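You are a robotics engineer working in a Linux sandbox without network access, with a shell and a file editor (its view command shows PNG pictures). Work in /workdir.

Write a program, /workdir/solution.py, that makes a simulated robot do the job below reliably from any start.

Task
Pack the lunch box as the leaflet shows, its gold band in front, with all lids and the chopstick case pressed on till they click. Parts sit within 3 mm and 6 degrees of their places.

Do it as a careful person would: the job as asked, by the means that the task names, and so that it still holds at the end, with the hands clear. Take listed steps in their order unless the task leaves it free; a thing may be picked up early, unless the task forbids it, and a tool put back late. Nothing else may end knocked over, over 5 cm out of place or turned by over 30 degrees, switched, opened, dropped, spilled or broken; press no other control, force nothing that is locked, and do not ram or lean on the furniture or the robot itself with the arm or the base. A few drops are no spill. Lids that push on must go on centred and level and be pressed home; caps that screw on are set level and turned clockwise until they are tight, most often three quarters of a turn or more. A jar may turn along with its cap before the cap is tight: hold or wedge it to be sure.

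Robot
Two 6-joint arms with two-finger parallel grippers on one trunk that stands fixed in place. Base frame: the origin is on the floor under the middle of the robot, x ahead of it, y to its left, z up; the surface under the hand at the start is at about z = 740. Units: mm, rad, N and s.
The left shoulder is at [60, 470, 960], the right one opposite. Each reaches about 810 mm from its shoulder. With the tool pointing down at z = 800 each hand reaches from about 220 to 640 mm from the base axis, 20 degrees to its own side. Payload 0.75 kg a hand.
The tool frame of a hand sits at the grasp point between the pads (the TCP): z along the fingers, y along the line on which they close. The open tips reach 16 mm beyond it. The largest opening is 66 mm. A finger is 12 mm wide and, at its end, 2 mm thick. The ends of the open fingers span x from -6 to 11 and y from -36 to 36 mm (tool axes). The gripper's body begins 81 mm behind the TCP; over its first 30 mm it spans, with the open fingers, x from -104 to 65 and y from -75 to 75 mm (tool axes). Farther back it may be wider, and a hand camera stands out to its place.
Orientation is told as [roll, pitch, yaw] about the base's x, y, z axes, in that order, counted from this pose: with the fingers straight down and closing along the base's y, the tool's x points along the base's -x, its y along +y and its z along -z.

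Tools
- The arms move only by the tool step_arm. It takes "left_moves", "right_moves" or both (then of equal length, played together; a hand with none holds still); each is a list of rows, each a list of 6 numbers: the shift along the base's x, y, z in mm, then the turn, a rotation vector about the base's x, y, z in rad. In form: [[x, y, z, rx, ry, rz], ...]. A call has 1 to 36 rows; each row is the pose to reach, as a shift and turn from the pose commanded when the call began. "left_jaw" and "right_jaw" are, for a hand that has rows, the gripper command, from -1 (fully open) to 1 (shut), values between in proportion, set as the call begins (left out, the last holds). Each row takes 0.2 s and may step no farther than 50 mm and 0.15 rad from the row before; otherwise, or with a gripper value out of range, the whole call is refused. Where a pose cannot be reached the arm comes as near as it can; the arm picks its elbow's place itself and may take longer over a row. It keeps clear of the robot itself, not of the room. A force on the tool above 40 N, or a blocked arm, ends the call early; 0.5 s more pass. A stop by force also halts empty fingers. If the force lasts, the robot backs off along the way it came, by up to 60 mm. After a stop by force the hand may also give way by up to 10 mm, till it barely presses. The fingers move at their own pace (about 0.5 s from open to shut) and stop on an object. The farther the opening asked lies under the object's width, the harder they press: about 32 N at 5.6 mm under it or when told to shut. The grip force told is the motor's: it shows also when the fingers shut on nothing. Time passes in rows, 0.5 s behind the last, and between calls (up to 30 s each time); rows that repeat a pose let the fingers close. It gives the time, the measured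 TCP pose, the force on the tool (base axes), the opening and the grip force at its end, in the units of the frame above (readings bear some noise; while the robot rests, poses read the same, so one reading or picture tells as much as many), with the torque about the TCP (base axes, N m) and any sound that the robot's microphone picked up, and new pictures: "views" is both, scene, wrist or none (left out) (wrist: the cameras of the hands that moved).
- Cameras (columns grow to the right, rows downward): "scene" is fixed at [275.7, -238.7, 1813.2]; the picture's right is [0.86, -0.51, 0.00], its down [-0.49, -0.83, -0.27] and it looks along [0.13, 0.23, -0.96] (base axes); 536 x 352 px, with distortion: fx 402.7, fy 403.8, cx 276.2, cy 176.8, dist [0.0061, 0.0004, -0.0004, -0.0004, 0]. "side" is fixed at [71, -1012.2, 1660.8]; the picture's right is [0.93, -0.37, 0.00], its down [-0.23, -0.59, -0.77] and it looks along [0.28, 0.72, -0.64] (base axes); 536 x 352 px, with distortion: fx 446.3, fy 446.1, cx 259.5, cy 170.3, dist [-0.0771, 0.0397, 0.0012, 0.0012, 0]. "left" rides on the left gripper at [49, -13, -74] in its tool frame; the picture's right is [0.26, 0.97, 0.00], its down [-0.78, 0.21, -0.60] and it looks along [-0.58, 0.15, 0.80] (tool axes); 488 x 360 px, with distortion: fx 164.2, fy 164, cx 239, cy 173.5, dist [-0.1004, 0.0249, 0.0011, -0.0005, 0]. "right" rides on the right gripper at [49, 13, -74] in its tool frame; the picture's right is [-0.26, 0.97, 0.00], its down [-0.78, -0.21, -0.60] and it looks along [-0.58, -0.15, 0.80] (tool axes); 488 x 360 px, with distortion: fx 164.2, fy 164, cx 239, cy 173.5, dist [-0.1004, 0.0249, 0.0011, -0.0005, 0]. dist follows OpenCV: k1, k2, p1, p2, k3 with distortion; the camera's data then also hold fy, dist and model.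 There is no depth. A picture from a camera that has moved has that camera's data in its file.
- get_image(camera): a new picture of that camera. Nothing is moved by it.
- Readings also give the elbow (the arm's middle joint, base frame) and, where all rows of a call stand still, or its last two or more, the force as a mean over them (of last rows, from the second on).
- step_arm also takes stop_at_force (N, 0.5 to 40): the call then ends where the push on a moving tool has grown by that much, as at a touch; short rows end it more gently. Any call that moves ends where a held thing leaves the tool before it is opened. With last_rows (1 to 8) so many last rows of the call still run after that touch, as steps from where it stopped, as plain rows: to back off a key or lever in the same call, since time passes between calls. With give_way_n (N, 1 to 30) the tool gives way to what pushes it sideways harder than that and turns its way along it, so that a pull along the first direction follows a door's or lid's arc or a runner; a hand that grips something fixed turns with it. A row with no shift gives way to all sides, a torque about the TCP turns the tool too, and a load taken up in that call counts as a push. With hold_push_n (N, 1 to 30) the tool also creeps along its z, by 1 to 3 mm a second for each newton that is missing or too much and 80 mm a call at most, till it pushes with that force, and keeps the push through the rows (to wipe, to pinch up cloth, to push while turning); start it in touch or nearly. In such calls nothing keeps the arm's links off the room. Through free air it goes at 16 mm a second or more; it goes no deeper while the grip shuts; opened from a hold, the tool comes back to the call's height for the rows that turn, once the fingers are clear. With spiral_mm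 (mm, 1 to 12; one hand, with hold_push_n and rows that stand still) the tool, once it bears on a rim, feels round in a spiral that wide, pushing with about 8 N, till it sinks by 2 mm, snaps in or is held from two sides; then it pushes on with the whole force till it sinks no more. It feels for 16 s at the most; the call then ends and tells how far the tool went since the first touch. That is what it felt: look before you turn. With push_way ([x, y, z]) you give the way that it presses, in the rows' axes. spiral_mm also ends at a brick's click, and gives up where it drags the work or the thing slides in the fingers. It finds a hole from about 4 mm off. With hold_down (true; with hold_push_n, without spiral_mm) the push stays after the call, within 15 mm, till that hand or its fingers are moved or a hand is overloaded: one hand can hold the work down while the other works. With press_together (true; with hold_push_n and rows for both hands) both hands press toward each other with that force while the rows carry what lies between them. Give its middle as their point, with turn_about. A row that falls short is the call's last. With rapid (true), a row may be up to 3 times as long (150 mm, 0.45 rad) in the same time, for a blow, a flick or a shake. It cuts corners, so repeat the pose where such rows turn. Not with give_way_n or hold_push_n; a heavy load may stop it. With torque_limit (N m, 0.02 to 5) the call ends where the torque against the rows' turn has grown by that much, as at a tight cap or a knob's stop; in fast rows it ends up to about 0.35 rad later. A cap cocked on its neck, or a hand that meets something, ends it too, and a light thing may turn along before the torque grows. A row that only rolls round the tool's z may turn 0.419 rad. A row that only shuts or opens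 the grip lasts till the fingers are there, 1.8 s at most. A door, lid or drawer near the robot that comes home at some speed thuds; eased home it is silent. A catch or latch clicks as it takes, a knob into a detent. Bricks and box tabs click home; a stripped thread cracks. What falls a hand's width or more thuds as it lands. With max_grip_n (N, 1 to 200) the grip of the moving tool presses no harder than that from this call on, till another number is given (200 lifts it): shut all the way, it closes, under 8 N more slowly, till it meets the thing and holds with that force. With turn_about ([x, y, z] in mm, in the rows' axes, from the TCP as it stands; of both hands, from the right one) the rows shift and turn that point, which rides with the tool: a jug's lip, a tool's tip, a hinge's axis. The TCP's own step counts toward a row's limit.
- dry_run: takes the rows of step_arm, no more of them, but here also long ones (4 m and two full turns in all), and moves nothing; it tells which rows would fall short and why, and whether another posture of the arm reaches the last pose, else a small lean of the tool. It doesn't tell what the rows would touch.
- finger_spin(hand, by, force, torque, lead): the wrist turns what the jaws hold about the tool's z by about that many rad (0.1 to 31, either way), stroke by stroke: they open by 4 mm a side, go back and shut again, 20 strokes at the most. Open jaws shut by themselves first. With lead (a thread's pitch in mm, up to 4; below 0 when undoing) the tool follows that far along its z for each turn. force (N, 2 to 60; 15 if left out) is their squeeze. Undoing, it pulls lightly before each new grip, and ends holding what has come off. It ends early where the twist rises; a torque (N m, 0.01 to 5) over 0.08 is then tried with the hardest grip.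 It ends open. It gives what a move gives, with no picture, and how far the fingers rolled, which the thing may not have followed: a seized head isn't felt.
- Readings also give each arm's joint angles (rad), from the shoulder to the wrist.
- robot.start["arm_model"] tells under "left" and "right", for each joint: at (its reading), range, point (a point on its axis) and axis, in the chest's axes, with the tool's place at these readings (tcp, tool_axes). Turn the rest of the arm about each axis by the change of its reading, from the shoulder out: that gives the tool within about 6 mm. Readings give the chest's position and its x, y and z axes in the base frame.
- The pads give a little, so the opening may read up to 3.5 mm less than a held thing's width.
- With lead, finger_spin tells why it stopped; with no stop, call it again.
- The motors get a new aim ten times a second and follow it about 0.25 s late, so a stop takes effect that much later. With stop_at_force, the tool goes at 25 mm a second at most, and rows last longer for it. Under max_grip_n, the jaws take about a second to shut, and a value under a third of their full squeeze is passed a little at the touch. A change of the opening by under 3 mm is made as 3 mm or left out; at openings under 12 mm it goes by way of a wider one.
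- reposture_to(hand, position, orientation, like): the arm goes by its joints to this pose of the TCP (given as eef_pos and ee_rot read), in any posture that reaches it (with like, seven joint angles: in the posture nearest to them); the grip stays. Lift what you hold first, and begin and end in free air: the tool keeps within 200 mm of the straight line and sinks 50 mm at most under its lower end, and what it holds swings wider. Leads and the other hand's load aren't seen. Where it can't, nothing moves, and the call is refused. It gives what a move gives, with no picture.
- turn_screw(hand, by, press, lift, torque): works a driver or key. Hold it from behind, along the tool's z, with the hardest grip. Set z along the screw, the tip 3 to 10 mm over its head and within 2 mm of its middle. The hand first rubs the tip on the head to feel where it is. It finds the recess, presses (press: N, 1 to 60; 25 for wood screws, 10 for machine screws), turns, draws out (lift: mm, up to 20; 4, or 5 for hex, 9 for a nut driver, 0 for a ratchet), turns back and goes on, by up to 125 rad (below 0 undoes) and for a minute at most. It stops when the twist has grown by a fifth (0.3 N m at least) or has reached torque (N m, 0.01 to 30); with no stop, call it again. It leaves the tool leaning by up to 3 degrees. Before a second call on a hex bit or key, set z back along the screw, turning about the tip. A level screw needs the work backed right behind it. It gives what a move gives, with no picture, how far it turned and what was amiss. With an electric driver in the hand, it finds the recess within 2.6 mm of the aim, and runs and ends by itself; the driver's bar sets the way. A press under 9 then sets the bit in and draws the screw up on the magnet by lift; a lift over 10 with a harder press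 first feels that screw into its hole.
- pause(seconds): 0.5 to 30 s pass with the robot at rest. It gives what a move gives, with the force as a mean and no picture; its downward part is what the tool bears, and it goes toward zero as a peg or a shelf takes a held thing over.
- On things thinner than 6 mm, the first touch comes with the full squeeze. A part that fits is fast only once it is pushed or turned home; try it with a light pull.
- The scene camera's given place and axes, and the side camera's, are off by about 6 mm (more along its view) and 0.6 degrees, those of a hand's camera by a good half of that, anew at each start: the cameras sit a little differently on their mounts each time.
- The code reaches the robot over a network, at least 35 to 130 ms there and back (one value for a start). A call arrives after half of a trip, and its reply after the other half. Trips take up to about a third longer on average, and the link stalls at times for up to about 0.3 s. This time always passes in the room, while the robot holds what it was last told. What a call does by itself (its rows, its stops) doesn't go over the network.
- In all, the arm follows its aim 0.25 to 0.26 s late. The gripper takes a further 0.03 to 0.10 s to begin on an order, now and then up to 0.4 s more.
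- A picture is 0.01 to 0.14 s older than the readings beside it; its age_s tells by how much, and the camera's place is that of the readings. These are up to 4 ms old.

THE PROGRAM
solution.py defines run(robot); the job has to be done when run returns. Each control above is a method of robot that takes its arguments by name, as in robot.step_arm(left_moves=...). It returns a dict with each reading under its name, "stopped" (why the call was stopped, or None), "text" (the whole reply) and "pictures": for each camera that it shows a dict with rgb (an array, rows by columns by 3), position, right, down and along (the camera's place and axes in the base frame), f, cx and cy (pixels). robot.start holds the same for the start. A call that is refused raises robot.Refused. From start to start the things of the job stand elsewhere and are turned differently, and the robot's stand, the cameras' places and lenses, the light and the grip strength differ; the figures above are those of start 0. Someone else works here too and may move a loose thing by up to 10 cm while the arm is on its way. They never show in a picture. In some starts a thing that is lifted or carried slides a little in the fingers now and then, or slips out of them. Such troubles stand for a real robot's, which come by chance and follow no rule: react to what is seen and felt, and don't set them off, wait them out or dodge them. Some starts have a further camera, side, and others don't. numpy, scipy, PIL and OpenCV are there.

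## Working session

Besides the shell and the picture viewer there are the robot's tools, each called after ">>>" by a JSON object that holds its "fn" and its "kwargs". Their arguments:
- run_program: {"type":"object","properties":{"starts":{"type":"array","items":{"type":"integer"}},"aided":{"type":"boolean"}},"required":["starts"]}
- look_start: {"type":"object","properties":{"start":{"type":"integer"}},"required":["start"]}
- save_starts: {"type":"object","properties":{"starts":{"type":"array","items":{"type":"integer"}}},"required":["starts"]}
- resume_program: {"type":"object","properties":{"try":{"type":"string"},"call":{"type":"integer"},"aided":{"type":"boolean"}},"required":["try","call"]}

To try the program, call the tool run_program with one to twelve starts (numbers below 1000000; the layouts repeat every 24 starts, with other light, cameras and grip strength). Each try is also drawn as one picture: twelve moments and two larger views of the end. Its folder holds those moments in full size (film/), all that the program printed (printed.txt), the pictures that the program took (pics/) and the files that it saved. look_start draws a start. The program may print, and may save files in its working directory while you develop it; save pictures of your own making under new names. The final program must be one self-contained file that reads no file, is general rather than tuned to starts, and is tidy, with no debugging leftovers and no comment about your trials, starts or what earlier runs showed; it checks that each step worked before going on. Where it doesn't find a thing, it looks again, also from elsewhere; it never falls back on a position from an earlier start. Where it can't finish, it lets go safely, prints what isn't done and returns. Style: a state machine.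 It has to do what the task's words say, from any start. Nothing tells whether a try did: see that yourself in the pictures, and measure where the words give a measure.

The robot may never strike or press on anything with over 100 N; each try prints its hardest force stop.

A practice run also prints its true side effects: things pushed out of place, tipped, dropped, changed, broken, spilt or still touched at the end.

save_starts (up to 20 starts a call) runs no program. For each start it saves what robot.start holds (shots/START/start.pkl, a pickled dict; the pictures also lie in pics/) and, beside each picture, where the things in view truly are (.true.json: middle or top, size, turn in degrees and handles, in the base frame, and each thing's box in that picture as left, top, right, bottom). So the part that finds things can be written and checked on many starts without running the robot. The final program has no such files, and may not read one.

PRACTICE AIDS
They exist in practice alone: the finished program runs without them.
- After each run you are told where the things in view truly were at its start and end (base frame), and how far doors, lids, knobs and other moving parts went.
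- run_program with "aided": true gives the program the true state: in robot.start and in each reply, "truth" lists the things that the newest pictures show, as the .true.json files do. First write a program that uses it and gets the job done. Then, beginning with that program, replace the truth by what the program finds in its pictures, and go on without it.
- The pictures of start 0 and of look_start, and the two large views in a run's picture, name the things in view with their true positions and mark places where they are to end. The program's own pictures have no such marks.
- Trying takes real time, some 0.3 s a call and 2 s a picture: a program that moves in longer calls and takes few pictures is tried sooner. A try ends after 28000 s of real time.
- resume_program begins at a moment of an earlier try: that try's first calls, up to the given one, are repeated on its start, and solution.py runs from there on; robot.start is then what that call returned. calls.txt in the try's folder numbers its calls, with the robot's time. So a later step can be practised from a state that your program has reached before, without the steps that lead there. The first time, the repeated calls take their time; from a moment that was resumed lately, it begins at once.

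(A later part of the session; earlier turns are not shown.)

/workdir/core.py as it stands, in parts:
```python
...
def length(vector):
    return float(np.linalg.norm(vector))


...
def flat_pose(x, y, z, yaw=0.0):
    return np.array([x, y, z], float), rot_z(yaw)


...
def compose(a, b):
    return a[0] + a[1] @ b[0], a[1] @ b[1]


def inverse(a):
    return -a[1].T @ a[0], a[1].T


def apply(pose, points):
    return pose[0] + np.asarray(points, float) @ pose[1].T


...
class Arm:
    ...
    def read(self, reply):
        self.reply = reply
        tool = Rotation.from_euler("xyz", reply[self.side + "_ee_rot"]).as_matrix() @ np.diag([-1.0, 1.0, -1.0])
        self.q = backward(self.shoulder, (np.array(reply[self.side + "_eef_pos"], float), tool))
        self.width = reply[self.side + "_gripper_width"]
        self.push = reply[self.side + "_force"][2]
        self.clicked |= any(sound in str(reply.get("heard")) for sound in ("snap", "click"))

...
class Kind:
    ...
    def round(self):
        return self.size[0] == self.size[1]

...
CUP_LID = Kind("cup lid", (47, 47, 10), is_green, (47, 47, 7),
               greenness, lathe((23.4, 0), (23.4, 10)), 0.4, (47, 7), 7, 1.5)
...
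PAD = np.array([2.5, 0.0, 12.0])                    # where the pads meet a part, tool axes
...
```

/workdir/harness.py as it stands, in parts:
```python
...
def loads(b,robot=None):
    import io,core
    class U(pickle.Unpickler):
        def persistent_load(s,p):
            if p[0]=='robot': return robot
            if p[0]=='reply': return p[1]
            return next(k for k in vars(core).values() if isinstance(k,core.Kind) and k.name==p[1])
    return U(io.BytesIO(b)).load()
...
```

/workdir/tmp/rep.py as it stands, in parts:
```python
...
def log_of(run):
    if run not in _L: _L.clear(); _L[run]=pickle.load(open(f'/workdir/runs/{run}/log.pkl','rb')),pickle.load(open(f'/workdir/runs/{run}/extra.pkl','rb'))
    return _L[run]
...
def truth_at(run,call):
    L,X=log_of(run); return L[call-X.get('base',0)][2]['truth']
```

```bash
cd /workdir/tmp; cat > dn2.py <<'P'
from rep import *
from core import *
for run in sys.argv[1:]:
    L,X=log_of(run); S=X['states']
    for i,(c,n,b) in enumerate(S):
        if n!='ease_in': continue
        job=harness.loads(b); p=job.part; a=job.arm; c2=S[i+1][0]; o=[]; 
        for k in (c-1,c,c2-4,c2-3):
            a.read(L[k][2]); o.append((apply(inverse(compose(job.goal,job.plan.grip)),apply(a.pose,PAD))-PAD)@compose(job.goal,job.plan.grip)[1].T); q=a.q
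            if k==c2-4: q0=q; f=L[k][2][a.side+'_force']
        print(run[4:],c,a.side[0],p.kind.name[:7].ljust(7),S[i-1][1][:4],c2-4-c,*[np.round(x,1) for x in o],'dq',np.round((q-q0)*1e3),a.way.astype(int),f)
P
python dn2.py 024_start5 024_start6 024_start18 | cut -c1-210; awk -F'[][ ]' '$2>=345 && $2<=411' ../runs/024_start18/dbg.txt | cut -c1-150 | grep -v nudge
```

```text
start5 146 r kimchi  set_ 0 [-0.6  0.2 49.5] [-1.1  1.1  1.3] [-1.1  1.1  1.3] [-1.4  1.   0.9] dq [-1.  1. -1.  3.  2. -4.] [ 1  1  1  1 -1  1] [-2.2, 0.0, 1.5]
start5 180 r cup lid set_ 0 [-0.6 -0.4 48.6] [0.5 0.8 1.6] [0.5 0.8 1.6] [0.4 0.7 0.8] dq [-0.  2. -1. -0.  1.  0.] [ 1  1  1  1 -1  1] [1.5, 0.1, 2.1]
start5 376 l croquet set_ 4 [ 0.6 -0.2 55.6] [0.9 1.4 1.6] [-0.4 -0.2 -1. ] [-0.6 -0.5 -0.9] dq [ 0. -0.  1. -3. -1.  2.] [ 1  1  1 -1 -1  1] [4.3, -7.9, 4.7]
start5 398 r croquet take 6 [-1.7  0.8  1.6] [-2.6 -0.1  0. ] [-0.4 -0.7 -0.6] [-0.2 -0.8 -0.6] dq [-0.  0. -0.  0.  0. -4.] [ 1  1  1  1 -1  1] [-2.6, -4.5, 2.7]
start5 443 l croquet set_ 6 [-1.   0.4 56.8] [ 1.2 -0.1  1.9] [ 0.1  0.6 -0.2] [-0.3 -0.  -0.1] dq [-1. -1.  2. -2. -3.  2.] [ 1  1  1  1 -1  1] [-7.3, 12.3, 3.7]
start5 486 l chicken set_ 0 [ 0.1  0.3 56.8] [ 0.2  1.3 -0.1] [ 0.2  1.3 -0.1] [ 0.3  1.3 -0.3] dq [ 0.  0. -0.  0. -0.  0.] [ 1  1  1  1 -1  1] [-1.6, 4.8, 2.8]
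start5 518 r chicken set_ 6 [-0.  -0.1 57.8] [-1.9  0.7  0.8] [ 1.   1.3 -1.2] [ 0.5  1.5 -1.3] dq [-1. -0.  1.  5. -0. -6.] [ 1  1  1  1 -1  1] [-0.8, -0.8, 1.0]
start5 559 l chicken set_ 0 [-0.3  0.2 57.7] [0.5 1.7 1.9] [0.5 1.7 1.9] [0.6 2.2 0.8] dq [ 1. -1.  6. -1. -7.  1.] [ 1  1  1  1 -1  1] [-0.8, 1.8, 2.9]
start5 590 r chicken set_ 4 [-0.6 -0.1 57.6] [-0.9 -0.1  0.7] [-0.5  0.2 -0.7] [ 0.9 -0.2 -0.8] dq [-0. -0.  1. -8. -4.  2.] [ 1  1  1  1 -1  1] [-3.9, -4.1, 2.8]
start5 615 r chicken take 6 [-2.  -1.4  0.2] [-1. -2.  0.] [-0.1 -0.3 -0.3] [-0.5 -0.2 -1. ] dq [ 0.  2. -1.  2.  1. -7.] [ 1  1  1  1 -1  1] [-3.2, -3.9, 2.8]
start5 657 l rice ro set_ 2 [ 0.6  0.4 57.7] [1.2 0.3 2.5] [0.3 0.2 2.1] [0.8 0.9 1.8] dq [ 2. -0.  2. -2.  0.  2.] [ 1  1  1  1 -1  1] [-1.4, 1.5, 2.1]
start5 693 l rice ro set_ 6 [ 0.   0.1 57.9] [-0.   2.9  0.9] [0.9 0.2 0.5] [-0.4 -0.2  0.5] dq [-1. -0.  0. -6. -0.  2.] [ 1  1  1  1 -1  1] [-1.2, 6.1, 3.5]
start5 732 r kimchi  set_ 2 [ 0.4  0.1 56.4] [-0.9 -0.5  0.6] [-0.6 -0.1  0.2] [-0.6  0.3 -0.1] dq [ 0.  2. -1. -0. -0.  0.] [ 1  1  1  1 -1  1] [1.0, 2.0, 5.4]
start5 767 r kimchi  set_ 2 [-0.   0.7 56.7] [-0.9  0.9  2. ] [-0.3  0.1  1.5] [ 0.3 -0.5  1.2] dq [ 0.  1.  1. -7. -1.  3.] [ 1  1  1 -1 -1  1] [0.3, -0.2, 2.8]
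start6 129 r kimchi  set_ 0 [ 0.3  0.5 51.1] [0.7 0.5 2. ] [0.7 0.5 2. ] [0.7 0.5 1.7] dq [-0.  0.  1.  0. -2. -0.] [ 1  1  1  1 -1 -1] [0.2, -0.4, 2.5]
start6 166 r kimchi  set_ 0 [ 0.2  0.6 50.6] [-0.3  0.8  1.2] [-0.3  0.8  1.2] [-1.6  0.8  0. ] dq [ 0. -0.  5.  0. -4. -2.] [ 1  1  1  1 -1  1] [0.7, -0.4, 3.1]
start6 197 r cup lid set_ 0 [ 0.3  0.3 49.7] [-0.4  0.5  0.6] [-0.4  0.5  0.6] [-1.9  0.5 -0.4] dq [ 0.  1.  2.  2.  2. -1.] [ 1  1  1  1 -1  1] [-0.4, 0.3, 3.2]
start6 401 l croquet set_ 6 [ 0.1 -0.7 57.6] [-0.1  1.1  0.9] [-0.8 -1.  -1.3] [-1.  -1.  -1.1] dq [-1.  1. -3.  1.  3.  1.] [ 1  1  1 -1 -1  1] [0.4, -2.0, 2.5]
start6 424 r croquet take 5 [-1.3 -0.7  1.1] [-1.7 -1.1  0. ] [-0.7  0.2 -1.6] [-0.5  0.2 -1.5] dq [-1. -1.  2.  1. -2. -1.] [ 1  1  1  1 -1  1] [-0.5, -0.3, 3.3]
start6 466 l croquet set_ 2 [ 0.1  0.1 56.3] [0.7 0.3 2.5] [-0.   0.3  0.3] [-0.1  0.1  0.4] dq [-0.  0. -1.  0.  0.  4.] [ 1  1  1  1 -1  1] [3.5, -6.2, 2.1]
start6 502 l chicken set_ 0 [-0.3  0.8 57.4] [0.2 1.5 0.2] [0.2 1.5 0.2] [ 0.7  2.  -0.2] dq [ 1.  2. -2.  0.  2.  2.] [ 1  1  1  1 -1  1] [-0.7, 0.6, 4.9]
start6 536 r chicken set_ 6 [-0.7  0.4 57.2] [-1.3  0.6  1.8] [ 0.2  0.9 -0.3] [-0.2  0.8 -0.3] dq [ 1.  0. -0. -3.  2.  3.] [ 1  1  1  1 -1  1] [-2.6, -1.5, 3.5]
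start6 575 l chicken set_ 0 [ 0.7  0.  56.1] [1.  1.3 1.2] [1.  1.3 1.2] [1.1 1.4 0.8] dq [ 1.  1. -0. -2. -0.  9.] [ 1  1  1  1 -1  1] [0.4, -2.3, 2.5]
start6 606 r chicken set_ 2 [ 0.1 -0.  56.6] [-0.9  0.6  1. ] [-0.3 -0.2 -1. ] [-0.5 -0.7 -2.3] dq [ -1.  -0.   6.   2.  -7. -12.] [ 1  1  1  1 -1  1] [1.6, 2.0, 2.1]
start6 624 r chicken take 3 [-1.5 -2.   0.3] [-1.5 -2.2  0. ] [ 0.3  0.1 -0.3] [ 0.4  1.4 -0.6] dq [ 1.  1.  0.  1. -5. -6.] [ 1  1  1  1 -1  1] [-2.3, -3.0, 5.3]
start6 658 r chicken set_ 3 [ 0.3  0.3 57.7] [-0.2  1.   1.5] [-0.3 -0.3 -0.7] [-0.4 -0.2 -0.9] dq [ 0.  0. -0. -0. -0.  0.] [ 1  1  1  1 -1  1] [-1.3, -1.1, 2.3]
start6 679 r chicken take 4 [-1.9 -2.5  0.2] [-1.7 -2.1  0. ] [-0.1  0.  -0.7] [-0.1  0.1 -0.9] dq [ 0.  1. -0. -0. -0.  0.] [ 1  1  1  1 -1  1] [-5.9, -7.0, 2.5]
start6 718 l rice ro set_ 6 [ 0.5 -0.1 54.6] [ 1.1 -0.8  2.5] [0.5 0.9 0.5] [0.2 0.7 0.6] dq [ 2. -2.  3. -7. -3.  8.] [ 1  1  1  1 -1  1] [0.3, 0.6, 2.5]
start6 756 l rice ro set_ 0 [ 0.2  0.  56.5] [0.5 0.2 1.6] [0.5 0.2 1.6] [0.7 0.7 0.9] dq [ 0.  2. -1.  2.  2.  1.] [ 1  1  1  1 -1  1] [0.1, -1.8, 2.7]
start6 788 r kimchi  set_ 3 [-0.2 -0.1 56.6] [-1.   0.9  1.9] [ 0.1 -0.1  0.5] [-0.1 -0.5  0.3] dq [ 0.  0.  1. -1.  1. -1.] [ 1  1  1  1 -1  1] [2.1, 1.9, 4.4]
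start6 823 r kimchi  set_ 6 [-0.3  0.6 57.9] [-0.5  1.5  1.4] [-0.6  0.5  0.3] [ 0.6 -2.2  0.3] dq [-5. -1.  2. -3.  4. -4.] [ 1  1  1  1 -1  1] [-0.4, 0.9, 3.5]
start6 845 r kimchi  take 6 [0.3 1.9 0.1] [0.4 1.9 0. ] [-0.7 -0.3 -0.8] [ 0.3 -2.1 -2.3] dq [-5.  3.  2.  1. -2.  3.] [ 1  1  1  1 -1  1] [-1.2, 0.0, 4.8]
start18 128 r kimchi  set_ 0 [ 0.4  0.3 50.5] [-0.7  0.1  1.9] [-0.7  0.1  1.9] [-1.3  0.3  0.7] dq [ 0.  3. -2.  1.  2. -1.] [ 1  1  1  1 -1  1] [-2.1, -0.5, 4.4]
start18 159 r cup lid set_ 0 [ 0.1 -0.7 49.9] [-0.9  0.6  1.5] [-0.9  0.6  1.5] [-1.4  1.1 -0.2] dq [-0.  5. -2.  3.  1. -2.] [ 1  1  1  1 -1  1] [1.6, -0.1, 3.4]
start18 373 l croquet set_ 0 [-0.1 -0.6 56.7] [0.1 1.3 0.2] [0.1 1.3 0.2] [1.3 1.1 0. ] dq [ 1. -2.  5.  1. -9.  1.] [ 1  1  1  1 -1  1] [-7.6, 11.4, 3.9]
start18 404 r croquet set_ 0 [ 0.3 -0.2 57. ] [-0.4  0.3  2.4] [-0.4  0.3  2.4] [-0.5  0.5  2.4] dq [-0. -1.  2.  2. -3.  3.] [ 1  1  1  1 -1  1] [0.9, 1.3, 4.5]
start18 442 r croquet set_ 6 [-0.2  0.2 58.2] [-0.8  0.3  1.3] [-0.9 -0.2 -1.3] [-1.   0.3 -1.3] dq [ 1.  1. -2.  0.  1.  3.] [ 1  1  1  1 -1  1] [-7.2, -6.4, 3.7]
start18 484 l croquet set_ 0 [-0.3 -0.6 57.2] [ 0.5 -0.1  2.5] [ 0.5 -0.1  2.5] [1.2 0.9 1.7] dq [  2.   7. -10.   1.  10.  -1.] [ 1  1  1  1 -1  1] [-1.3, 1.7, 3.6]
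start18 521 r croquet set_ 6 [-0.1 -0.3 55.7] [-1.2 -1.   0.2] [ 0.9 -1.4 -2.5] [-0.2 -0.8 -2.1] dq [ 2. -0. -1. -1.  3.  3.] [ 1  1  1  1 -1  1] [-2.3, -3.3, 1.5]
start18 545 r croquet take 6 [-1.1 -2.4  0.2] [-0.7 -2.4  0. ] [ 0.7 -0.3 -0.5] [-0.9  1.  -0.6] dq [ 2.  1. -2.  5.  2. -1.] [ 1  1  1  1 -1  1] [-0.3, -0.5, 4.6]
start18 586 l chicken set_ 0 [-0.4  0.3 56.3] [0.7 0.5 2.5] [0.7 0.5 2.5] [1.2 0.5 2.4] dq [-0.  2. -4.  2.  3. -1.] [ 1  1  1  1 -1  1] [-1.7, 2.5, 4.7]
start18 618 r chicken set_ 6 [-0.1  0.2 58.2] [-0.3  0.9  1.2] [-1.3  0.6 -0.7] [-1.4  1.1 -0.8] dq [ 0.  1. -1.  2.  0.  2.] [ 1  1  1  1 -1  1] [-4.6, -4.2, 2.2]
start18 658 l chicken set_ 0 [ 0.6  0.3 57.2] [1.  1.9 0.9] [1.  1.9 0.9] [1.2 0.9 0.4] dq [-1. -1.  3.  1. -8. -7.] [ 1  1  1  1 -1  1] [0.3, 0.5, 4.2]
start18 687 r chicken set_ 0 [-0.1 -0.3 57.1] [0.2 0.1 1.1] [0.2 0.1 1.1] [-0.1  0.4  0.6] dq [-0.  1. -0.  3. -1. -2.] [ 1  1  1  1 -1  1] [0.8, 0.4, 3.2]
start18 703 r chicken take 4 [-0.7  4.2  0.4] [-0.8  4.2  0. ] [-0.5  0.7 -0.2] [ 1.4 -0.8 -0.6] dq [-2. -0.  3. -8. -6.  0.] [ 1  1  1  1 -1  1] [-4.2, -1.7, 4.6]
start18 745 l rice ro set_ 0 [-0.8 -0.2 57.4] [0.1 0.5 0. ] [0.1 0.5 0. ] [1.2 0.2 0.4] dq [ 2.  4. -8. -0.  4.  0.] [ 1  1  1 -1 -1  1] [3.3, -4.3, 2.3]
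start18 762 r rice ro take 6 [1.8 3.  0.5] [1.9 3.2 0. ] [-0.9 -0.7 -1.1] [ 1.3  0.3 -1.3] dq [  0.  -1.   2.  -7. -13.   6.] [ 1  1  1  1 -1  1] [-5.2, -6.8, 4.3]
start18 801 l rice ro set_ 5 [ 0.8  0.  56.5] [ 0.7  0.6 -0.9] [ 0.3  0.6 -1. ] [ 0.6  0.5 -0.9] dq [ 1.  2. -5. -1.  4.  1.] [ 1  1  1 -1 -1  1] [-6.3, 9.4, 2.4]
start18 838 r kimchi  set_ 0 [ 0.2 -0.1 58.3] [-0.5  0.3  2.5] [-0.5  0.3  2.5] [-0.6 -0.3  1.2] dq [ 1.  3.  1. -4. -1.  4.] [ 1  1  1 -1 -1  1] [0.4, 0.7, 3.3]
start18 870 r kimchi  set_ 6 [-0.6  0.1 57. ] [-0.7  0.4  1.7] [-0.1  0.1  0. ] [ 0.  -0.1 -0.2] dq [-1. -1.  2.  1. -3.  0.] [ 1  1  1 -1 -1  1] [0.1, -0.2, 5.0]
start18 955 r cup lid take 6 [-0.3  2.   0.6] [-0.6  2.  -0. ] [-0.7  0.1 -0.3] [ 0.8 -1.4 -0.6] dq [-3.  0.  1. -5. -0.  5.] [ 1  1  1  1 -1  1] [0.0, 1.8, 3.0]
[347 638s] part croquette left [0.5 1.2 0.1 0. ] 1.0 57
[347 638s] part chicken bite left [-0.1  1.1  0.  -0. ] 0.98 42
[347 638s] part chicken bite left [ 0.2  0.7  0.1 -0. ] 0.98 54
[347 638s] part rice roll left [-0.4 -0.6  0.  -0. ] 1.0 46
[350 644s] part croquette left [-0.5  0.1  0.1  0. ] 1.0 56
[350 644s] STATE take croquette
[353 646s] part croquette left [-0.1  0.1  0.1 -0. ] 1.0 56
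[360 661s] gripped 41.3 4.1 [ 0.7 -0.1  1.3  0.3 -0.3 -0.1]
[362 665s] STATE carry croquette
[365 672s] held [-0.1  0.1  0.   0.  -0.  -0.9] 0.9017379571643293 41.3
[365 672s] box left [-1.1  0.6  0.5  0.3] 0.93 40
[369 678s] held [-0.1 -0.   0.1 -0.   0.   0.5] 0.8911513129499775 41.3
[369 678s] box left [-0.1 -0.1  0.3  0.1] 0.89 33
[372 685s] over [-0.1 -0.7 -0.3 -0.7  0.  -0. ]
[372 685s] STATE set_down croquette
[373 688s] STATE ease_in croquette
[373 688s] down [-0.   1.5  0.2  1.2  0.8 -0.3] 3.9
[377 694s] STATE inspect croquette
[379 695s] box left [-1.2  0.2  0.2 -0.2] 0.92 44
[379 695s] part croquette left [ 0.6  0.7 -0.   0. ] 0.77 43
[379 695s] skin croquette [0.7 1.3 0.9] 0.8
[379 695s] STATE next_step croquette
[379 695s] STATE approach croquette
[379 695s] plan right 4.9 [ 0.   0.  13.5] 0.0 True
[383 708s] box right [-0.  -1.5 -0.3  1. ] 1.0 28
[383 708s] part croquette right [-0.2 -0.2 -0.   0. ] 1.0 56
[383 708s] skin croquette [ 0.   0.6 -1.8] 0.68
[383 708s] STATE take croquette
[386 710s] box right [ 0.1 -0.2 -0.1  0. ] 1.0 19
[386 710s] part croquette right [-0.3 -0.6 -0.   0. ] 1.0 56
[386 710s] skin croquette [0.  0.4 0.5] 0.59
[392 721s] gripped 42.0 1.9 [ 0.4 -0.9 -0.7  0.4  1.  -0.3]
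[394 725s] STATE carry croquette
[397 729s] held [-4.7 -5.1 -0.4  0.  -0.  61.9] 0.49693300485540826 41.3
[397 729s] box right [-1.1 -0.9 -0.  -0.6] 1.0 22
[401 736s] held [  5.7   3.5   1.1  -0.   -0.  -82.2] 0.5400761783144596 41.3
[401 736s] box right [0.6 1.2 0.2 0.2] 0.95 35
[403 742s] over [ 0.3 -0.3 -0.  -0.3 -0.2  0.1]
[403 742s] STATE set_down croquette
[404 745s] STATE ease_in croquette
[404 745s] down [-0.4  0.2  2.3 -0.3 -0.2 -0.1] 4.5
[408 752s] STATE inspect croquette
[410 753s] box right [-1.5 -1.  -0.1  0.6] 0.95 35
[410 753s] part croquette right [-2.  -2.3  0.   0. ] 0.75 42
[410 753s] skin croquette [-1.9 -1.4 18.9] 0.76
[410 753s] PLACED croquette [ 1.8 -1.5  0. ] 10.8 False is 2.4 mm and 11 degrees off its place
[410 753s] STATE next_step croquette
[410 753s] STATE approach croquette
[410 753s] plan right 6.8 [ 0.   0.  13.5] 0.0 True
```

```bash
cd /workdir/tmp; cat > dn3.py <<'P'
"true offsets of cup and lid through set_on .. inspect"
from rep import *
from core import *
for run in sys.argv[1:]:
    L,X=log_of(run); S=X['states']
    for i,(c,n,b) in enumerate(S):
        if n!='set_on': continue
        job=harness.loads(b); p=job.part
        if p.kind is not CUP_LID: continue
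        c2=next(cc for cc,nn,_ in S[i:] if nn in('inspect','carry')); pl=p.base.place[0]; names={cc:nn[:4] for cc,nn,_ in S[i:]}
        def off(k,key):
            T=truth_at(run,k); bx=[t for t in T if t['name']=='lunch box']
            B=flat_pose(*bx[0]['centre'][:2],740,np.radians(bx[0]['yaw']))
            t=min((t for t in T if t['name'].startswith(key)),key=lambda t:length(apply(inverse(B),t['centre'])[:2]-pl[:2]))
            d=apply(inverse(B),t['centre'])[:2]-pl[:2]
            return f"{d[0]:.1f},{d[1]:.1f}"+(f" z{t['foot_top_z'][0]-766:.0f} t{t['tilt']:.0f}" if 'lid' in key else '')
        last=None; o=[]
        for k in range(c,c2+1):
            s=off(k,'kimchi')+'/'+off(k,'cup lid')
            if s!=last or k in names: o.append(f"{names.get(k,'')}[{k-c}] {s}")
            last=s
        print(run[4:],c,job.arm.side[0],' | '.join(o)); print()
P
python dn3.py 022_start7 023_start17 024_start5 024_start18 024_start6
```

```text
start7 793 r set_[0] 0.3,-0.2/-1.7,-0.4 z32 t3 | [1] 0.3,-0.2/-1.7,-0.4 z5 t3 | [3] 0.3,-0.2/-0.8,0.7 z5 t2 | [4] 0.3,-0.2/-0.8,0.7 z4 t2 | [5] 0.3,-0.2/-1.8,0.6 z4 t3 | [6] 0.3,-0.2/-2.8,0.5 z3 t3 | [7] 0.3,-0.2/-2.8,0.5 z1 t6 | [8] -0.7,-0.3/-2.8,0.5 z0 t7 | [9] -0.7,-0.3/-2.8,0.5 z0 t8 | [10] -0.7,-0.3/-2.8,0.5 z0 t7 | [11] -0.7,-0.3/-0.7,-0.3 z0 t3 | [12] -0.7,-0.3/-0.7,-0.3 z1 t1 | rele[14] -0.7,-0.3/-1.8,0.6 z1 t1 | [15] -0.7,-0.3/0.3,-0.2 z1 t0 | pres[18] -0.7,-0.3/0.3,-0.2 z1 t0 | [32] -0.7,-0.3/-0.7,-0.3 z1 t0 | [34] -0.7,-0.3/-1.8,0.6 z1 t1 | [35] -1.8,0.6/-1.8,0.6 z1 t1 | [36] -1.8,0.6/-2.8,0.5 z1 t0 | [38] -2.8,0.5/-2.8,0.5 z1 t0 | [40] -2.8,0.5/-3.8,0.4 z1 t0 | [42] -2.8,0.5/-3.8,0.4 z0 t0 | [43] -2.8,0.5/-2.8,0.5 z0 t0 | insp[46] -2.8,0.5/-2.8,0.5 z0 t0

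start7 892 r set_[0] 0.6,-0.8/0.2,3.2 z27 t26 | [1] -0.4,-0.8/0.9,6.3 z4 t9 | [2] -0.4,-0.8/1.0,5.3 z4 t8 | [3] -0.4,-0.8/2.0,5.4 z4 t8 | [4] -0.4,-0.8/2.0,5.4 z5 t7 | [6] -0.4,-0.8/2.1,4.4 z5 t7 | [11] -0.3,-1.8/3.2,3.5 z5 t6 | [12] 0.6,-1.8/3.2,3.5 z5 t6 | [13] 0.6,-1.8/4.2,3.6 z5 t6 | [18] 1.6,-1.7/4.2,3.6 z5 t6 | [21] 1.6,-1.7/4.3,2.6 z5 t6 | [26] 1.7,-2.7/4.3,2.6 z5 t6 | [29] 1.6,-1.7/4.2,3.6 z5 t6 | [34] 1.6,-1.7/5.2,3.7 z5 t6 | try_[36] 1.6,-1.7/5.2,3.7 z5 t6 | carr[37] 1.5,0.3/4.3,2.6 z38 t6

start7 938 r set_[0] 1.5,0.3/-0.5,0.1 z35 t2 | [1] 1.5,0.3/0.5,0.2 z8 t2 | [2] 1.5,0.3/-0.6,1.1 z7 t2 | [4] 1.5,0.3/0.3,2.2 z6 t2 | try_[5] 1.5,0.3/0.3,2.2 z6 t2 | carr[6] 1.5,0.3/0.4,1.2 z37 t2

start7 954 r set_[0] 1.5,0.3/-0.4,-0.8 z32 t5 | [1] 1.5,0.3/0.5,0.2 z6 t5 | [3] 1.5,0.3/0.5,0.2 z5 t5 | [4] 1.5,0.3/-0.6,1.1 z4 t5 | [6] 1.5,0.3/0.5,0.2 z4 t4 | [8] 1.5,0.3/0.5,0.2 z3 t4 | [10] 1.5,0.3/0.5,0.2 z3 t3 | try_[13] 1.5,0.3/0.5,0.2 z3 t3 | carr[14] 1.5,0.3/-0.5,0.1 z36 t4

start7 977 r set_[0] 1.5,0.3/-0.4,-0.8 z31 t4 | [1] 1.5,0.3/-0.3,-1.8 z6 t4 | [2] 1.5,0.3/-0.4,-0.8 z5 t4 | [4] 1.5,0.3/0.5,0.2 z4 t4 | try_[6] 1.5,0.3/0.5,0.2 z4 t5 | carr[7] 1.5,0.3/0.5,0.2 z35 t5

start7 995 r set_[0] 1.5,0.3/-0.3,-1.8 z33 t3 | [1] 1.5,0.3/-1.3,-1.9 z7 t3 | [2] 1.5,0.3/0.6,-1.8 z6 t3 | [3] 1.5,0.3/0.6,-1.8 z5 t3 | [5] 1.5,0.3/-0.4,-0.8 z5 t3 | [9] 1.5,0.3/0.6,-0.8 z5 t3 | [10] 1.5,0.3/0.6,-0.8 z4 t3 | try_[11] 1.5,0.3/-0.4,-0.8 z4 t3 | carr[12] 1.5,0.3/-0.3,-2.8 z35 t3

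start7 1048 r set_[0] 1.5,0.3/-1.4,-0.9 z30 t9 | [1] 1.4,1.3/-3.3,-2.1 z4 t8 | [2] 1.4,1.3/-2.4,-1.0 z5 t7 | [3] 1.3,2.3/-1.5,0.1 z5 t6 | [4] 1.4,1.3/-2.4,-1.0 z5 t6 | [5] 1.4,1.3/-0.5,0.1 z5 t5 | [6] 1.4,1.3/-1.4,-0.9 z6 t5 | [10] 1.4,1.3/-1.4,-0.9 z6 t2 | [11] 1.5,0.3/-1.3,-2.9 z5 t1 | [12] 1.4,1.3/-1.3,-2.9 z3 t4 | [13] 1.4,1.3/-1.3,-2.9 z2 t5 | [14] 1.4,1.3/-1.3,-2.9 z0 t7 | [15] 1.4,1.3/-1.3,-2.9 z-1 t9 | [17] 0.4,1.2/-2.3,-2.0 z-2 t10 | [18] 0.4,1.2/-2.3,-2.0 z-2 t11 | [21] 0.4,1.2/-3.3,-2.1 z-2 t12 | rele[22] 1.4,1.3/-2.3,-2.0 z-3 t13 | [23] 1.4,1.3/-0.4,-0.8 z-2 t9 | [24] 0.5,0.2/0.5,0.2 z1 t0 | pres[26] 0.5,0.2/0.5,0.2 z1 t0 | [36] 0.5,0.2/0.4,1.2 z1 t0 | [37] 0.5,0.2/-0.6,1.1 z1 t0 | [38] 0.5,0.2/0.4,1.2 z1 t0 | [39] 0.4,1.2/0.4,1.2 z1 t0 | [40] 0.5,0.2/0.5,0.2 z1 t1 | [41] 0.5,0.2/0.5,0.2 z0 t1 | [42] 0.5,0.2/0.5,0.2 z0 t2 | [43] 0.5,0.2/0.5,0.2 z-1 t2 | [45] 1.5,0.3/1.5,0.3 z-1 t2 | [46] 0.5,0.2/0.5,0.2 z0 t0 | insp[48] 0.5,0.2/0.5,0.2 z0 t0

start17 816 r set_[0] -1.5,-0.8/-2.5,-0.8 z34 t0 | [1] -1.5,-0.8/-2.5,-2.8 z9 t0 | [2] -1.5,-0.8/-2.5,-2.8 z8 t0 | [3] -1.5,-0.8/-1.5,-2.8 z7 t0 | [4] -1.5,-0.8/-1.5,-1.8 z6 t0 | [5] -1.5,-0.8/-0.5,-1.8 z5 t1 | [6] -1.5,-0.8/-2.5,-0.8 z5 t1 | [8] -2.5,-0.8/-3.5,-0.8 z4 t1 | [9] -2.5,0.2/-3.5,-0.8 z0 t5 | [10] -2.5,0.2/-3.5,0.2 z0 t5 | rele[11] -0.5,0.2/-0.5,-0.8 z0 t4 | [12] -0.5,0.2/-0.5,-0.8 z1 t0 | pres[15] -0.5,0.2/-0.5,-0.8 z1 t0 | [29] -0.5,0.2/-1.5,0.2 z1 t0 | [31] -1.5,0.2/-1.5,0.2 z1 t0 | [34] -1.5,0.2/-2.5,0.2 z1 t0 | [36] -2.5,0.2/-2.5,0.2 z0 t1 | [41] -2.5,0.2/-2.5,0.2 z0 t0 | insp[44] -2.5,0.2/-2.5,0.2 z0 t0

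start17 910 r set_[0] 0.5,0.2/0.5,1.2 z35 t1 | [1] 0.5,0.2/-0.5,0.2 z9 t0 | [2] 0.5,0.2/0.5,-0.8 z9 t0 | [3] 0.5,0.2/0.5,-0.8 z8 t0 | [4] 0.5,0.2/0.5,0.2 z8 t0 | [6] 0.5,0.2/0.5,0.2 z6 t0 | [7] 0.5,0.2/0.5,0.2 z5 t0 | [8] 0.5,0.2/0.5,0.2 z3 t1 | [9] 0.5,0.2/0.5,0.2 z2 t1 | [10] 0.5,0.2/0.5,0.2 z1 t0 | rele[13] 0.5,0.2/0.5,0.2 z1 t0 | pres[17] 0.5,0.2/0.5,0.2 z1 t0 | [32] 0.5,0.2/-0.5,0.2 z1 t0 | [33] 0.5,1.2/-0.5,1.2 z1 t0 | [34] -0.5,1.2/-0.5,1.2 z1 t0 | [35] 0.5,1.2/-0.5,1.2 z1 t0 | [37] 0.5,0.2/-0.5,0.2 z1 t0 | [38] 0.5,1.2/-0.5,1.2 z1 t0 | [39] 0.5,1.2/-0.5,0.2 z0 t0 | [40] 0.5,0.2/0.5,0.2 z0 t0 | insp[43] 0.5,0.2/0.5,0.2 z0 t0

start5 802 r set_[0] 1.2,-0.2/-0.8,-0.2 z34 t1 | [1] 1.2,-0.2/1.2,-0.2 z9 t1 | [2] 1.2,-0.2/1.2,-0.2 z8 t1 | [3] 1.2,-0.2/-0.7,-1.2 z8 t0 | [4] 1.2,-0.2/-0.7,-1.2 z7 t1 | [6] 1.2,-0.2/-1.8,-0.3 z7 t0 | [8] 1.2,-0.2/0.2,-0.2 z5 t1 | [9] 1.2,-0.2/-0.8,-0.2 z5 t1 | [10] 1.2,-0.2/-0.8,-0.2 z3 t4 | [11] 0.2,-0.2/-0.8,-0.2 z0 t4 | [12] -0.8,-0.2/-0.8,-0.2 z0 t4 | [13] -0.8,-0.2/-1.8,0.7 z0 t3 | rele[14] 0.2,-0.2/-0.8,0.8 z1 t1 | [15] 0.2,-0.2/0.2,-0.2 z1 t0 | pres[18] 0.2,-0.2/0.2,-0.2 z1 t0 | [28] 0.2,-0.2/-0.8,-0.2 z1 t0 | [29] 0.2,-0.2/-0.8,0.8 z1 t0 | [30] -0.8,-0.2/-0.8,0.8 z1 t0 | [31] -0.8,-0.2/-0.8,-0.2 z1 t0 | [33] 0.2,-0.2/-0.8,-0.2 z1 t0 | [36] -0.8,-0.2/-0.8,-0.2 z0 t0 | [37] 0.2,-0.2/0.2,-0.2 z0 t0 | insp[39] 0.2,-0.2/0.2,-0.2 z0 t0

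start5 873 r set_[0] 0.3,-0.3/-0.7,-2.3 z35 t1 | [1] 0.3,-0.3/-2.7,-2.4 z9 t1 | [2] 0.3,-0.3/-0.7,-1.3 z8 t1 | [4] 0.3,-0.3/0.3,-0.3 z7 t1 | [9] 0.3,-0.3/0.3,-0.3 z5 t1 | [10] 0.3,-0.3/-0.7,-0.3 z4 t1 | [11] 0.3,-0.3/0.3,-0.3 z3 t1 | [12] 0.3,-0.3/-0.7,-0.3 z1 t1 | rele[13] 0.3,-0.3/-0.7,-0.3 z1 t1 | [14] 0.3,-0.3/0.3,-0.3 z1 t0 | pres[17] 0.3,-0.3/0.3,-0.3 z1 t0 | [29] 0.3,-0.3/-0.8,0.7 z1 t1 | [30] 0.3,-0.3/-0.7,-0.3 z1 t0 | [31] 0.3,-0.3/0.3,-0.3 z1 t0 | [34] 0.3,-0.3/0.3,-0.3 z0 t0 | insp[38] 0.3,-0.3/0.3,-0.3 z0 t0

start18 907 r set_[0] -0.9,0.1/-2.3,1.9 z36 t1 | [1] -0.9,0.1/-2.3,1.9 z8 t1 | [2] -0.9,0.1/-2.1,0.9 z7 t1 | [3] -0.9,0.1/-2.1,0.9 z6 t1 | [4] -0.9,0.1/-2.1,0.9 z4 t3 | [5] -0.9,0.1/-0.9,0.1 z0 t5 | [6] -0.9,0.1/-0.9,0.1 z1 t0 | [7] -0.9,0.1/-1.9,-0.1 z1 t0 | [8] -0.9,0.1/-2.1,0.9 z1 t0 | [9] -0.9,0.1/-1.9,-0.1 z1 t0 | [10] -0.9,0.1/-2.1,0.9 z1 t0 | rele[11] -0.9,0.1/-1.1,1.1 z1 t0 | [12] -0.9,0.1/-0.9,0.1 z1 t0 | pres[15] -0.9,0.1/-0.9,0.1 z1 t0 | [26] -0.9,0.1/-1.1,1.1 z1 t0 | [31] -1.1,1.1/-2.1,0.9 z0 t0 | [32] -2.1,0.9/-2.1,0.9 z0 t1 | [33] -1.1,1.1/-1.1,1.1 z0 t0 | insp[36] -1.1,1.1/-1.1,1.1 z0 t0

start18 991 r set_[0] 2.0,0.4/2.8,1.6 z35 t0 | [1] 2.0,0.4/3.0,0.6 z9 t0 | [2] 2.0,0.4/2.8,1.6 z7 t0 | [3] 2.0,0.4/1.8,1.4 z5 t0 | [4] 2.0,0.4/1.8,1.4 z4 t0 | [5] 2.0,0.4/1.8,1.4 z3 t0 | [6] 2.0,0.4/1.8,1.4 z1 t0 | rele[11] 2.0,0.4/1.8,1.4 z1 t0 | insp[15] 2.0,0.4/1.8,1.4 z1 t0

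start6 883 r set_[0] 1.2,0.8/0.2,-0.2 z35 t0 | [1] 1.2,0.8/-0.8,-0.2 z9 t0 | [2] 1.2,0.8/-0.8,-0.2 z8 t0 | [3] 1.2,0.8/1.2,-0.2 z7 t1 | [4] 1.2,0.8/1.2,-0.2 z6 t1 | [8] 1.2,0.8/0.2,0.8 z5 t1 | [9] 1.2,0.8/0.2,-0.2 z4 t1 | [10] 0.2,0.8/-0.8,0.8 z3 t2 | rele[11] 0.2,-0.2/0.2,-0.2 z1 t3 | [12] 0.2,-0.2/0.2,-0.2 z1 t0 | pres[15] 0.2,-0.2/0.2,-0.2 z1 t0 | [24] 0.2,-0.2/-0.8,0.8 z1 t0 | [27] -0.8,0.8/-0.8,0.8 z1 t0 | [32] -0.8,0.8/-0.8,0.8 z0 t0 | insp[35] -0.8,0.8/-0.8,0.8 z0 t0

start6 947 r set_[0] 0.2,0.7/-0.7,-1.3 z34 t0 | [1] 0.2,0.7/-0.7,-1.3 z9 t0 | [2] 0.2,0.7/0.3,-1.3 z8 t0 | [3] 0.2,0.7/-0.8,0.7 z8 t0 | [4] 0.2,0.7/-0.8,0.7 z7 t0 | [5] 0.2,0.7/-0.8,0.7 z5 t0 | [7] 0.2,0.7/-0.8,0.7 z2 t2 | [8] -0.8,0.7/-0.8,0.7 z0 t4 | [9] -0.8,0.7/-0.8,0.7 z1 t1 | [10] -0.8,0.7/-0.8,0.7 z1 t0 | rele[13] 0.2,0.7/0.3,-0.3 z1 t1 | [14] 0.2,0.7/-0.8,0.7 z1 t0 | pres[17] 0.2,0.7/-0.8,0.7 z1 t0 | [29] -0.8,0.7/-0.8,0.7 z1 t0 | [36] -0.8,0.7/-0.8,0.7 z0 t0 | insp[40] -0.8,0.7/-0.8,0.7 z0 t0
```

```bash
cd /workdir; awk -F'[][ ]' '$2>=985 && $2<=1010' runs/024_start18/dbg.txt | cut -c1-190; grep -h "KEY heard" runs/02[1-4]*/dbg.txt | cut -d' ' -f3- | sort | uniq -c; cd tmp; python - <<'P'
from rep import *
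L,X=log_of('024_start18')
for k in list(range(994,1008))+[1060]:
    print(k,L[k][2].get('heard'),[(t['centre'],t['foot_top_z']) for t in L[k][2]['truth'] if t['name']=='cup lid'],L[k][2].get('right_force'))
P
ls ../runs/024_start18; cat ../runs/024_start18/printed.txt | head
```

```text
[985 1688s]   fits [(0.92, 23), (0.92, 23)]
[985 1688s] held [ 0.1 -0.3  0.8  0.  -0.  -0. ] (0.92, 23) 46.5
[985 1688s] box right [ 0.2  1.  -0.5  0.1] 0.93 75
[985 1688s] part kimchi cup right [-0.5 -1.4 -0.4 -0. ] 0.94 46
[989 1695s]   fits [(1.0, 11), (1.0, 11)]
[989 1695s] held [0. 0. 0. 0. 0. 0.] (1.0, 11) 46.5
[989 1695s] box right [ 1.  -1.9 -0.4  0.2] 0.8 45
[989 1695s] part kimchi cup right [-1.1 -4.9 -0.1  0. ] 0.33 4
[991 1699s] over [-0.1  0.   0.3 -0.1  0.   0.3]
[991 1699s] STATE set_on cup lid
[992 1701s]   nudge [0.3 0.4 0. ] 2.7
[993 1702s]   sink 1.5 [-0.1 -0.3 -1.5] [-0.2, 1.3, 2.3] 46.5
[994 1703s]   sink 3.0 [ 0.2  0.  -3.3] [1.1, -0.1, 2.5] 46.5
[995 1704s]   sink 4.5 [ 0.  -0.1 -4.9] [0.5, 0.0, 3.9] 46.5
[996 1705s]   sink 6.0 [ 0.1  0.  -6.2] [0.1, -0.2, 3.3] 46.5
[997 1706s]   sink 7.5 [ 0.   0.  -7.6] [1.1, 0.9, 3.9] 46.5
[998 1707s]   sink 9.0 [ 0.1  0.1 -7.7] [-0.2, 0.0, 6.4] 46.5
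[999 1708s]   sink 10.5 [ 0.1  0.2 -8.4] [0.1, -1.5, 8.1] 46.5
[999 1708s] down [ 0.   0.4  0.6  0.1 -0.1  0.1] 8.1
[999 1708s]   nudge [0.5 1.  0. ] 8.1
[1000 1709s]   nudge [0.6 1.  0. ] 7.9
[1001 1710s]   nudge [0.7 0.8 0.1] 6.3
[1002 1711s] STATE release cup lid
[1003 1713s] KEY heard snap
[1006 1718s] STATE inspect cup lid
[1008 1719s] box right [-0.6  0.  -0.3  0.1] 0.87 62
[1008 1719s] part cup lid right [ 0.2  0.6  0.3 -0. ] 0.97 30
[1008 1719s] PLACED cup lid [-0.6  0.   0. ] 0.2 True None
[1008 1719s] STATE next_step cup lid
[1008 1719s] STATE approach box lid
[1008 1719s] plan right 1.0 [ 0.  0. 22.] 0.0 True
     24 KEY heard snap
994 None [([333.0, -139.0, 771.0], [766.0, 776.0]), ([324.0, -191.0, 777.0], [771.0, 782.0])] [1.1, -0.1, 2.5]
995 None [([333.0, -139.0, 771.0], [766.0, 776.0]), ([324.0, -191.0, 775.0], [770.0, 781.0])] [0.5, 0.0, 3.9]
996 None [([333.0, -139.0, 771.0], [766.0, 776.0]), ([324.0, -191.0, 774.0], [769.0, 779.0])] [0.1, -0.2, 3.3]
997 None [([333.0, -139.0, 771.0], [766.0, 776.0]), ([324.0, -191.0, 772.0], [767.0, 778.0])] [1.1, 0.9, 3.9]
998 None [([333.0, -139.0, 771.0], [766.0, 776.0]), ([324.0, -191.0, 772.0], [767.0, 778.0])] [-0.2, 0.0, 6.4]
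999 None [([333.0, -139.0, 771.0], [766.0, 776.0]), ([324.0, -191.0, 772.0], [767.0, 778.0])] [0.1, -1.5, 8.1]
1000 None [([333.0, -139.0, 771.0], [766.0, 776.0]), ([324.0, -191.0, 772.0], [767.0, 778.0])] [-2.8, -2.8, 7.9]
1001 None [([333.0, -139.0, 771.0], [766.0, 776.0]), ([324.0, -191.0, 772.0], [767.0, 778.0])] [-0.2, -1.1, 6.3]
1002 None [([333.0, -139.0, 771.0], [766.0, 776.0]), ([324.0, -191.0, 772.0], [767.0, 778.0])] [-0.4, -1.3, 8.6]
1003 snap [([333.0, -139.0, 771.0], [766.0, 776.0]), ([324.0, -191.0, 772.0], [767.0, 778.0])] [2.4, 1.8, -0.6]
1004 None [([333.0, -139.0, 771.0], [766.0, 776.0]), ([324.0, -191.0, 772.0], [767.0, 778.0])] [-0.1, 1.0, -5.6]
1005 None [([333.0, -139.0, 771.0], [766.0, 776.0]), ([324.0, -191.0, 772.0], [767.0, 778.0])] [1.3, 0.9, -5.1]
1006 None [([333.0, -139.0, 771.0], [766.0, 776.0]), ([324.0, -191.0, 772.0], [767.0, 778.0])] [-0.6, -1.1, -4.8]
1007 None [([333.0, -139.0, 771.0], [766.0, 776.0]), ([324.0, -191.0, 772.0], [767.0, 778.0])] [1.1, 1.8, -4.7]
1060 None [([333.0, -139.0, 771.0], [766.0, 776.0]), ([324.0, -191.0, 772.0], [767.0, 778.0])] [1.7, 1.0, 3.1]
calls.txt
dbg.txt
extra.pkl
film
film.png
log.pkl
pics
printed.txt
solution.py
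```

```bash
cd /workdir; awk -F'[][ ]' '$2>=831 && $2<=860' runs/023_start17/dbg.txt | cut -c1-150; awk -F'[][ ]' '$2>=818 && $2<=838' runs/022_start7/dbg.txt | cut -c1-150;  awk -F'[][ ]' '$2>=1030 && $2<=1112' runs/024_start18/dbg.txt | cut -c1-150 | grep -v nudge
```

```text
[831 1411s] STATE press cup lid
[833 1412s] part cup lid right [0.2 0.9 0.1 0. ] 1.0 37
[840 1427s]   nudge [1.2 0.1 0.1] 3.0
[841 1428s]   nudge [1.5 1.  0.1] 3.0
[842 1429s]   nudge [0.9 1.2 0.1] 3.4
[844 1431s]   sink 1.5 [-1.3 -0.9 -3.7] [-0.3, 0.3, 3.2] 0.0
[845 1432s]   sink 3.0 [-1.2 -0.9 -4. ] [-1.3, -1.7, 5.3] 0.0
[846 1433s]   sink 4.5 [-1.1 -0.4 -4. ] [-1.2, -2.7, 7.0] 0.0
[847 1434s]   sink 6.0 [-0.9 -0.1 -4.1] [-0.1, -0.4, 9.8] 0.0
[847 1434s] contact [ 1.4  1.5 -0.1] 9.8
[848 1435s]   sink 1.5 [-0.5  0.4  1.8] [-3.2, -6.7, 10.4] 0.0
[849 1436s]   sink 3.0 [-0.5  0.4  1.8] [-0.5, -1.9, 10.5] 0.0
[850 1437s]   sink 4.5 [-0.2  0.6  1.7] [2.0, 2.5, 14.2] 0.0
[851 1438s]   sink 6.0 [-0.2  0.6  1.7] [-1.2, -2.1, 14.6] 0.0
[852 1440s]   sink 7.5 [-0.   0.9  1.5] [3.1, 6.4, 15.4] 0.0
[853 1440s]   sink 9.0 [-0.1  0.8  1.5] [-2.2, -6.9, 16.5] 0.0
[854 1442s]   sink 10.5 [-0.2  0.9  1.4] [-3.3, -7.3, 16.6] 0.0
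[855 1443s]   sink 12.0 [-0.2  1.   1.4] [-0.8, -1.2, 17.6] 0.0
[856 1444s]   sink 13.5 [-0.1  1.   1.2] [0.6, -0.4, 18.1] 0.0
[857 1445s] KEY heard snap
[857 1445s]   sink 15.0 [-0.5  1.   0.4] [1.7, 3.6, 21.6] 0.0
[857 1445s] pressed [ 1.6  2.3 -1.6] 21.6
[860 1450s] STATE inspect cup lid
[820 1390s]   nudge [1.2 0.3]
[821 1391s]   nudge [1.2 1.2]
[822 1392s]   nudge [0.3 0.8]
[824 1394s]   sink 1.5 [-2.8 -2.8 -3.5] [-2.2, -4.4, 2.3] 0.0
[825 1395s]   sink 3.0 [-2.3 -2.  -3.6] [-1.2, -2.4, 5.7] 0.0
[826 1396s]   sink 4.5 [-2.2 -1.7 -3.6] [-1.3, -5.3, 5.6] 0.0
[827 1397s]   sink 6.0 [-2.  -1.3 -3.9] [-1.2, -3.2, 9.9] 0.0
[827 1397s] contact [-0.   0.4  0. ] 9.9
[828 1398s]   sink 1.5 [-1.7 -0.4  2.1] [-0.3, -0.7, 11.9] 0.0
[829 1399s]   sink 3.0 [-1.8 -0.1  2.2] [-2.1, -5.8, 11.0] 0.0
[830 1400s]   sink 4.5 [-1.7  0.   2.1] [0.5, 1.5, 13.3] 0.0
[831 1401s]   sink 6.0 [-1.5  0.3  2.1] [-2.0, -4.1, 14.6] 0.0
[832 1402s]   sink 7.5 [-1.5  0.4  2.1] [0.2, -2.4, 16.5] 0.0
[833 1403s]   sink 9.0 [-1.1  0.5  1.7] [2.0, 3.7, 18.7] 0.0
[834 1404s]   sink 10.5 [-1.1  0.5  1.7] [-0.6, -3.2, 17.1] 0.0
[835 1405s]   sink 12.0 [-1.1  0.5  1.7] [0.2, 0.4, 20.4] 0.0
[836 1406s] KEY heard snap
[836 1406s]   sink 13.0 [-1.4  0.4  0.8] [2.6, 4.1, 19.7] 0.0
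[836 1406s] pressed [ 0.4  1.7 -1.3] 19.7
[1031 1759s]   fits [(0.88, 45), (0.88, 45)]
[1031 1759s] held [ 0.   0.   0.  -0.  -0.1 -0. ] (0.88, 45) 27.6
[1031 1759s] box right [0.3 0.3 0.1 0.1] 0.47 24
[1034 1765s] over [ 0.4 -0.3  0.9  0.2 -0.1  0.2]
[1034 1765s] STATE set_on box lid
[1036 1768s]   sink 1.5 [-0.2  0.4 -1.5] [2.2, 0.7, 1.5] 27.6
[1037 1769s]   sink 3.0 [-0.2  0.5 -3.6] [-0.3, 0.1, 2.0] 27.6
[1038 1770s]   sink 4.5 [-0.7  0.6 -5.2] [-0.2, -0.9, 2.2] 27.6
[1039 1771s]   sink 6.0 [-0.8  0.8 -5.7] [1.2, 1.3, 1.8] 27.6
[1040 1772s]   sink 7.5 [-0.4  1.  -6.6] [1.0, 0.8, 2.9] 27.6
[1041 1773s]   sink 9.0 [-0.7  1.4 -7.9] [2.1, 1.2, 1.7] 27.6
[1042 1774s]   sink 10.5 [-0.4  1.1 -8.8] [1.7, 1.2, 3.6] 27.6
[1043 1775s]   sink 12.0 [-0.4  1.4 -9.6] [2.8, 0.8, 7.1] 27.6
[1043 1775s] down [-0.4  1.6  1.4  0.5 -0.  -0.4] 7.1
[1044 1776s]   sink 1.5 [0.3 2.  2.4] [-2.8, -3.1, 6.2] 27.6
[1045 1776s]   sink 3.0 [0.3 2.  2.4] [0.3, 0.1, 8.8] 27.6
[1046 1778s]   sink 4.5 [0.4 2.  2.4] [-4.1, -5.6, 8.7] 27.6
[1047 1779s]   sink 6.0 [0.5 2.  2.3] [1.2, 0.6, 11.4] 27.6
[1048 1780s]   sink 7.5 [0.5 2.  2.2] [4.0, 3.7, 14.2] 27.6
[1049 1780s]   sink 9.0 [0.6 2.1 2.2] [-4.4, -5.3, 15.4] 27.6
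[1050 1782s]   sink 10.5 [0.7 2.2 2.2] [4.3, 3.1, 16.4] 27.6
[1051 1782s]   sink 12.0 [0.7 2.2 2.2] [2.2, 3.2, 18.4] 27.6
[1052 1784s] KEY heard snap
[1052 1784s]   sink 13.5 [0.7 2.4 1. ] [-2.5, -1.9, 15.5] 27.6
[1052 1784s] pressed [ 0.   1.9  0.   0.4 -0.  -0.4] 15.5
[1053 1785s] STATE release box lid
[1057 1791s] STATE inspect box lid
[1059 1792s] part box lid right [-0.2  1.6  0.1 -0.5] 0.99 71
[1059 1792s] PLACED box lid [-1.6 -0.5  0. ] 179.7 True None
[1059 1792s] STATE next_step box lid
[1059 1792s] STATE approach chopstick case
[1059 1792s] plan right 0.9 [ 0.  0. 14.] 0.0 True
[1062 1799s] part chopstick case right [ 2.4 -0.6 -0.4 -0.1] 0.98 162
[1065 1804s] part chopstick case right [ 0.1 -0.6 -0.6  0. ] 1.0 145
[1065 1804s] STATE take chopstick case
[1068 1808s] part chopstick case right [-0.   0.4 -1.4 -0.2] 0.99 126
[1076 1822s] gripped 16.8 30.9 [-0.2  0.3 -0.5  0.  -0.4 -0.1]
[1078 1826s] STATE carry chopstick case
[1081 1832s]   fits [(0.92, 82), (0.91, 82)]
[1081 1832s] held [ 1.6  0.2 -2.1  0.  -0.8  0.1] (0.92, 82) 16.8
[1081 1832s] part box lid right [-0.6 -0.5  0.   0.3] 1.0 68
[1085 1838s]   fits [(0.89, 80), (0.9, 81)]
[1085 1838s] held [ 0.6  0.1  0.1 -0.   0.4  0. ] (0.89, 80) 16.8
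[1085 1838s] part box lid right [ 0.8  0.4  0.  -0.2] 1.0 16
[1087 1842s] over [-0.  -0.5 -0.6 -0.2  0.2  0.1]
[1087 1842s] STATE set_on chopstick case
[1093 1849s]   sink 1.5 [-2.5 -0.7 -3.3] [-2.6, -2.7, 2.3] 16.8
[1094 1850s]   sink 3.0 [-2.2 -0.5 -4.2] [-1.1, -1.2, 2.5] 16.8
[1095 1851s]   sink 4.5 [-1.7 -0.  -4.9] [1.0, 0.4, 3.2] 16.8
[1096 1852s]   sink 6.0 [-1.5  0.3 -6.5] [-0.5, 0.4, 2.6] 16.8
[1097 1853s]   sink 7.5 [-1.4  0.2 -8.2] [-1.0, 0.0, 3.7] 16.8
[1098 1854s]   sink 9.0 [-1.8  0.3 -9.4] [0.2, -0.4, 3.1] 16.8
[1098 1854s] down [ 0.1  1.4  1.6 -0.2 -0.2 -0.2] 3.1
[1099 1855s]   sink 1.5 [-1.7  1.5 -1.8] [1.9, 0.9, 3.1] 16.8
[1100 1856s]   sink 3.0 [-1.5  1.2 -2.6] [-0.7, 0.6, 2.3] 16.8
[1101 1857s]   sink 4.5 [-1.5  1.4 -3.2] [1.6, 2.2, 5.8] 16.8
[1102 1858s]   sink 6.0 [-1.4  1.5 -3.4] [3.6, 3.9, 10.3] 16.8
[1103 1859s]   sink 7.5 [-1.3  1.6 -3.5] [4.0, 4.3, 12.6] 16.8
[1104 1860s]   sink 9.0 [-1.3  1.6 -3.5] [2.3, 2.5, 12.9] 16.8
[1105 1861s]   sink 10.5 [-1.3  1.6 -3.5] [-1.7, -2.9, 11.1] 16.8
[1106 1862s]   sink 12.0 [-1.3  1.6 -3.5] [0.9, 2.0, 14.5] 16.8
[1107 1863s]   sink 13.5 [-1.3  1.5 -3.6] [2.1, 1.8, 15.5] 16.8
[1108 1864s]   sink 15.0 [-1.3  1.5 -3.5] [0.3, -0.4, 15.5] 16.8
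[1109 1865s]   sink 16.5 [-1.3  1.4 -3.6] [1.7, 2.6, 16.7] 16.8
[1110 1866s] KEY heard snap
[1110 1866s]   sink 18.0 [-1.5  1.4 -4.6] [-2.7, -4.4, 15.7] 16.8
[1110 1866s] pressed [ 0.5  2.9 -2.6  0.7 -0.7  0. ] 15.7
[1111 1867s] STATE release chopstick case
```

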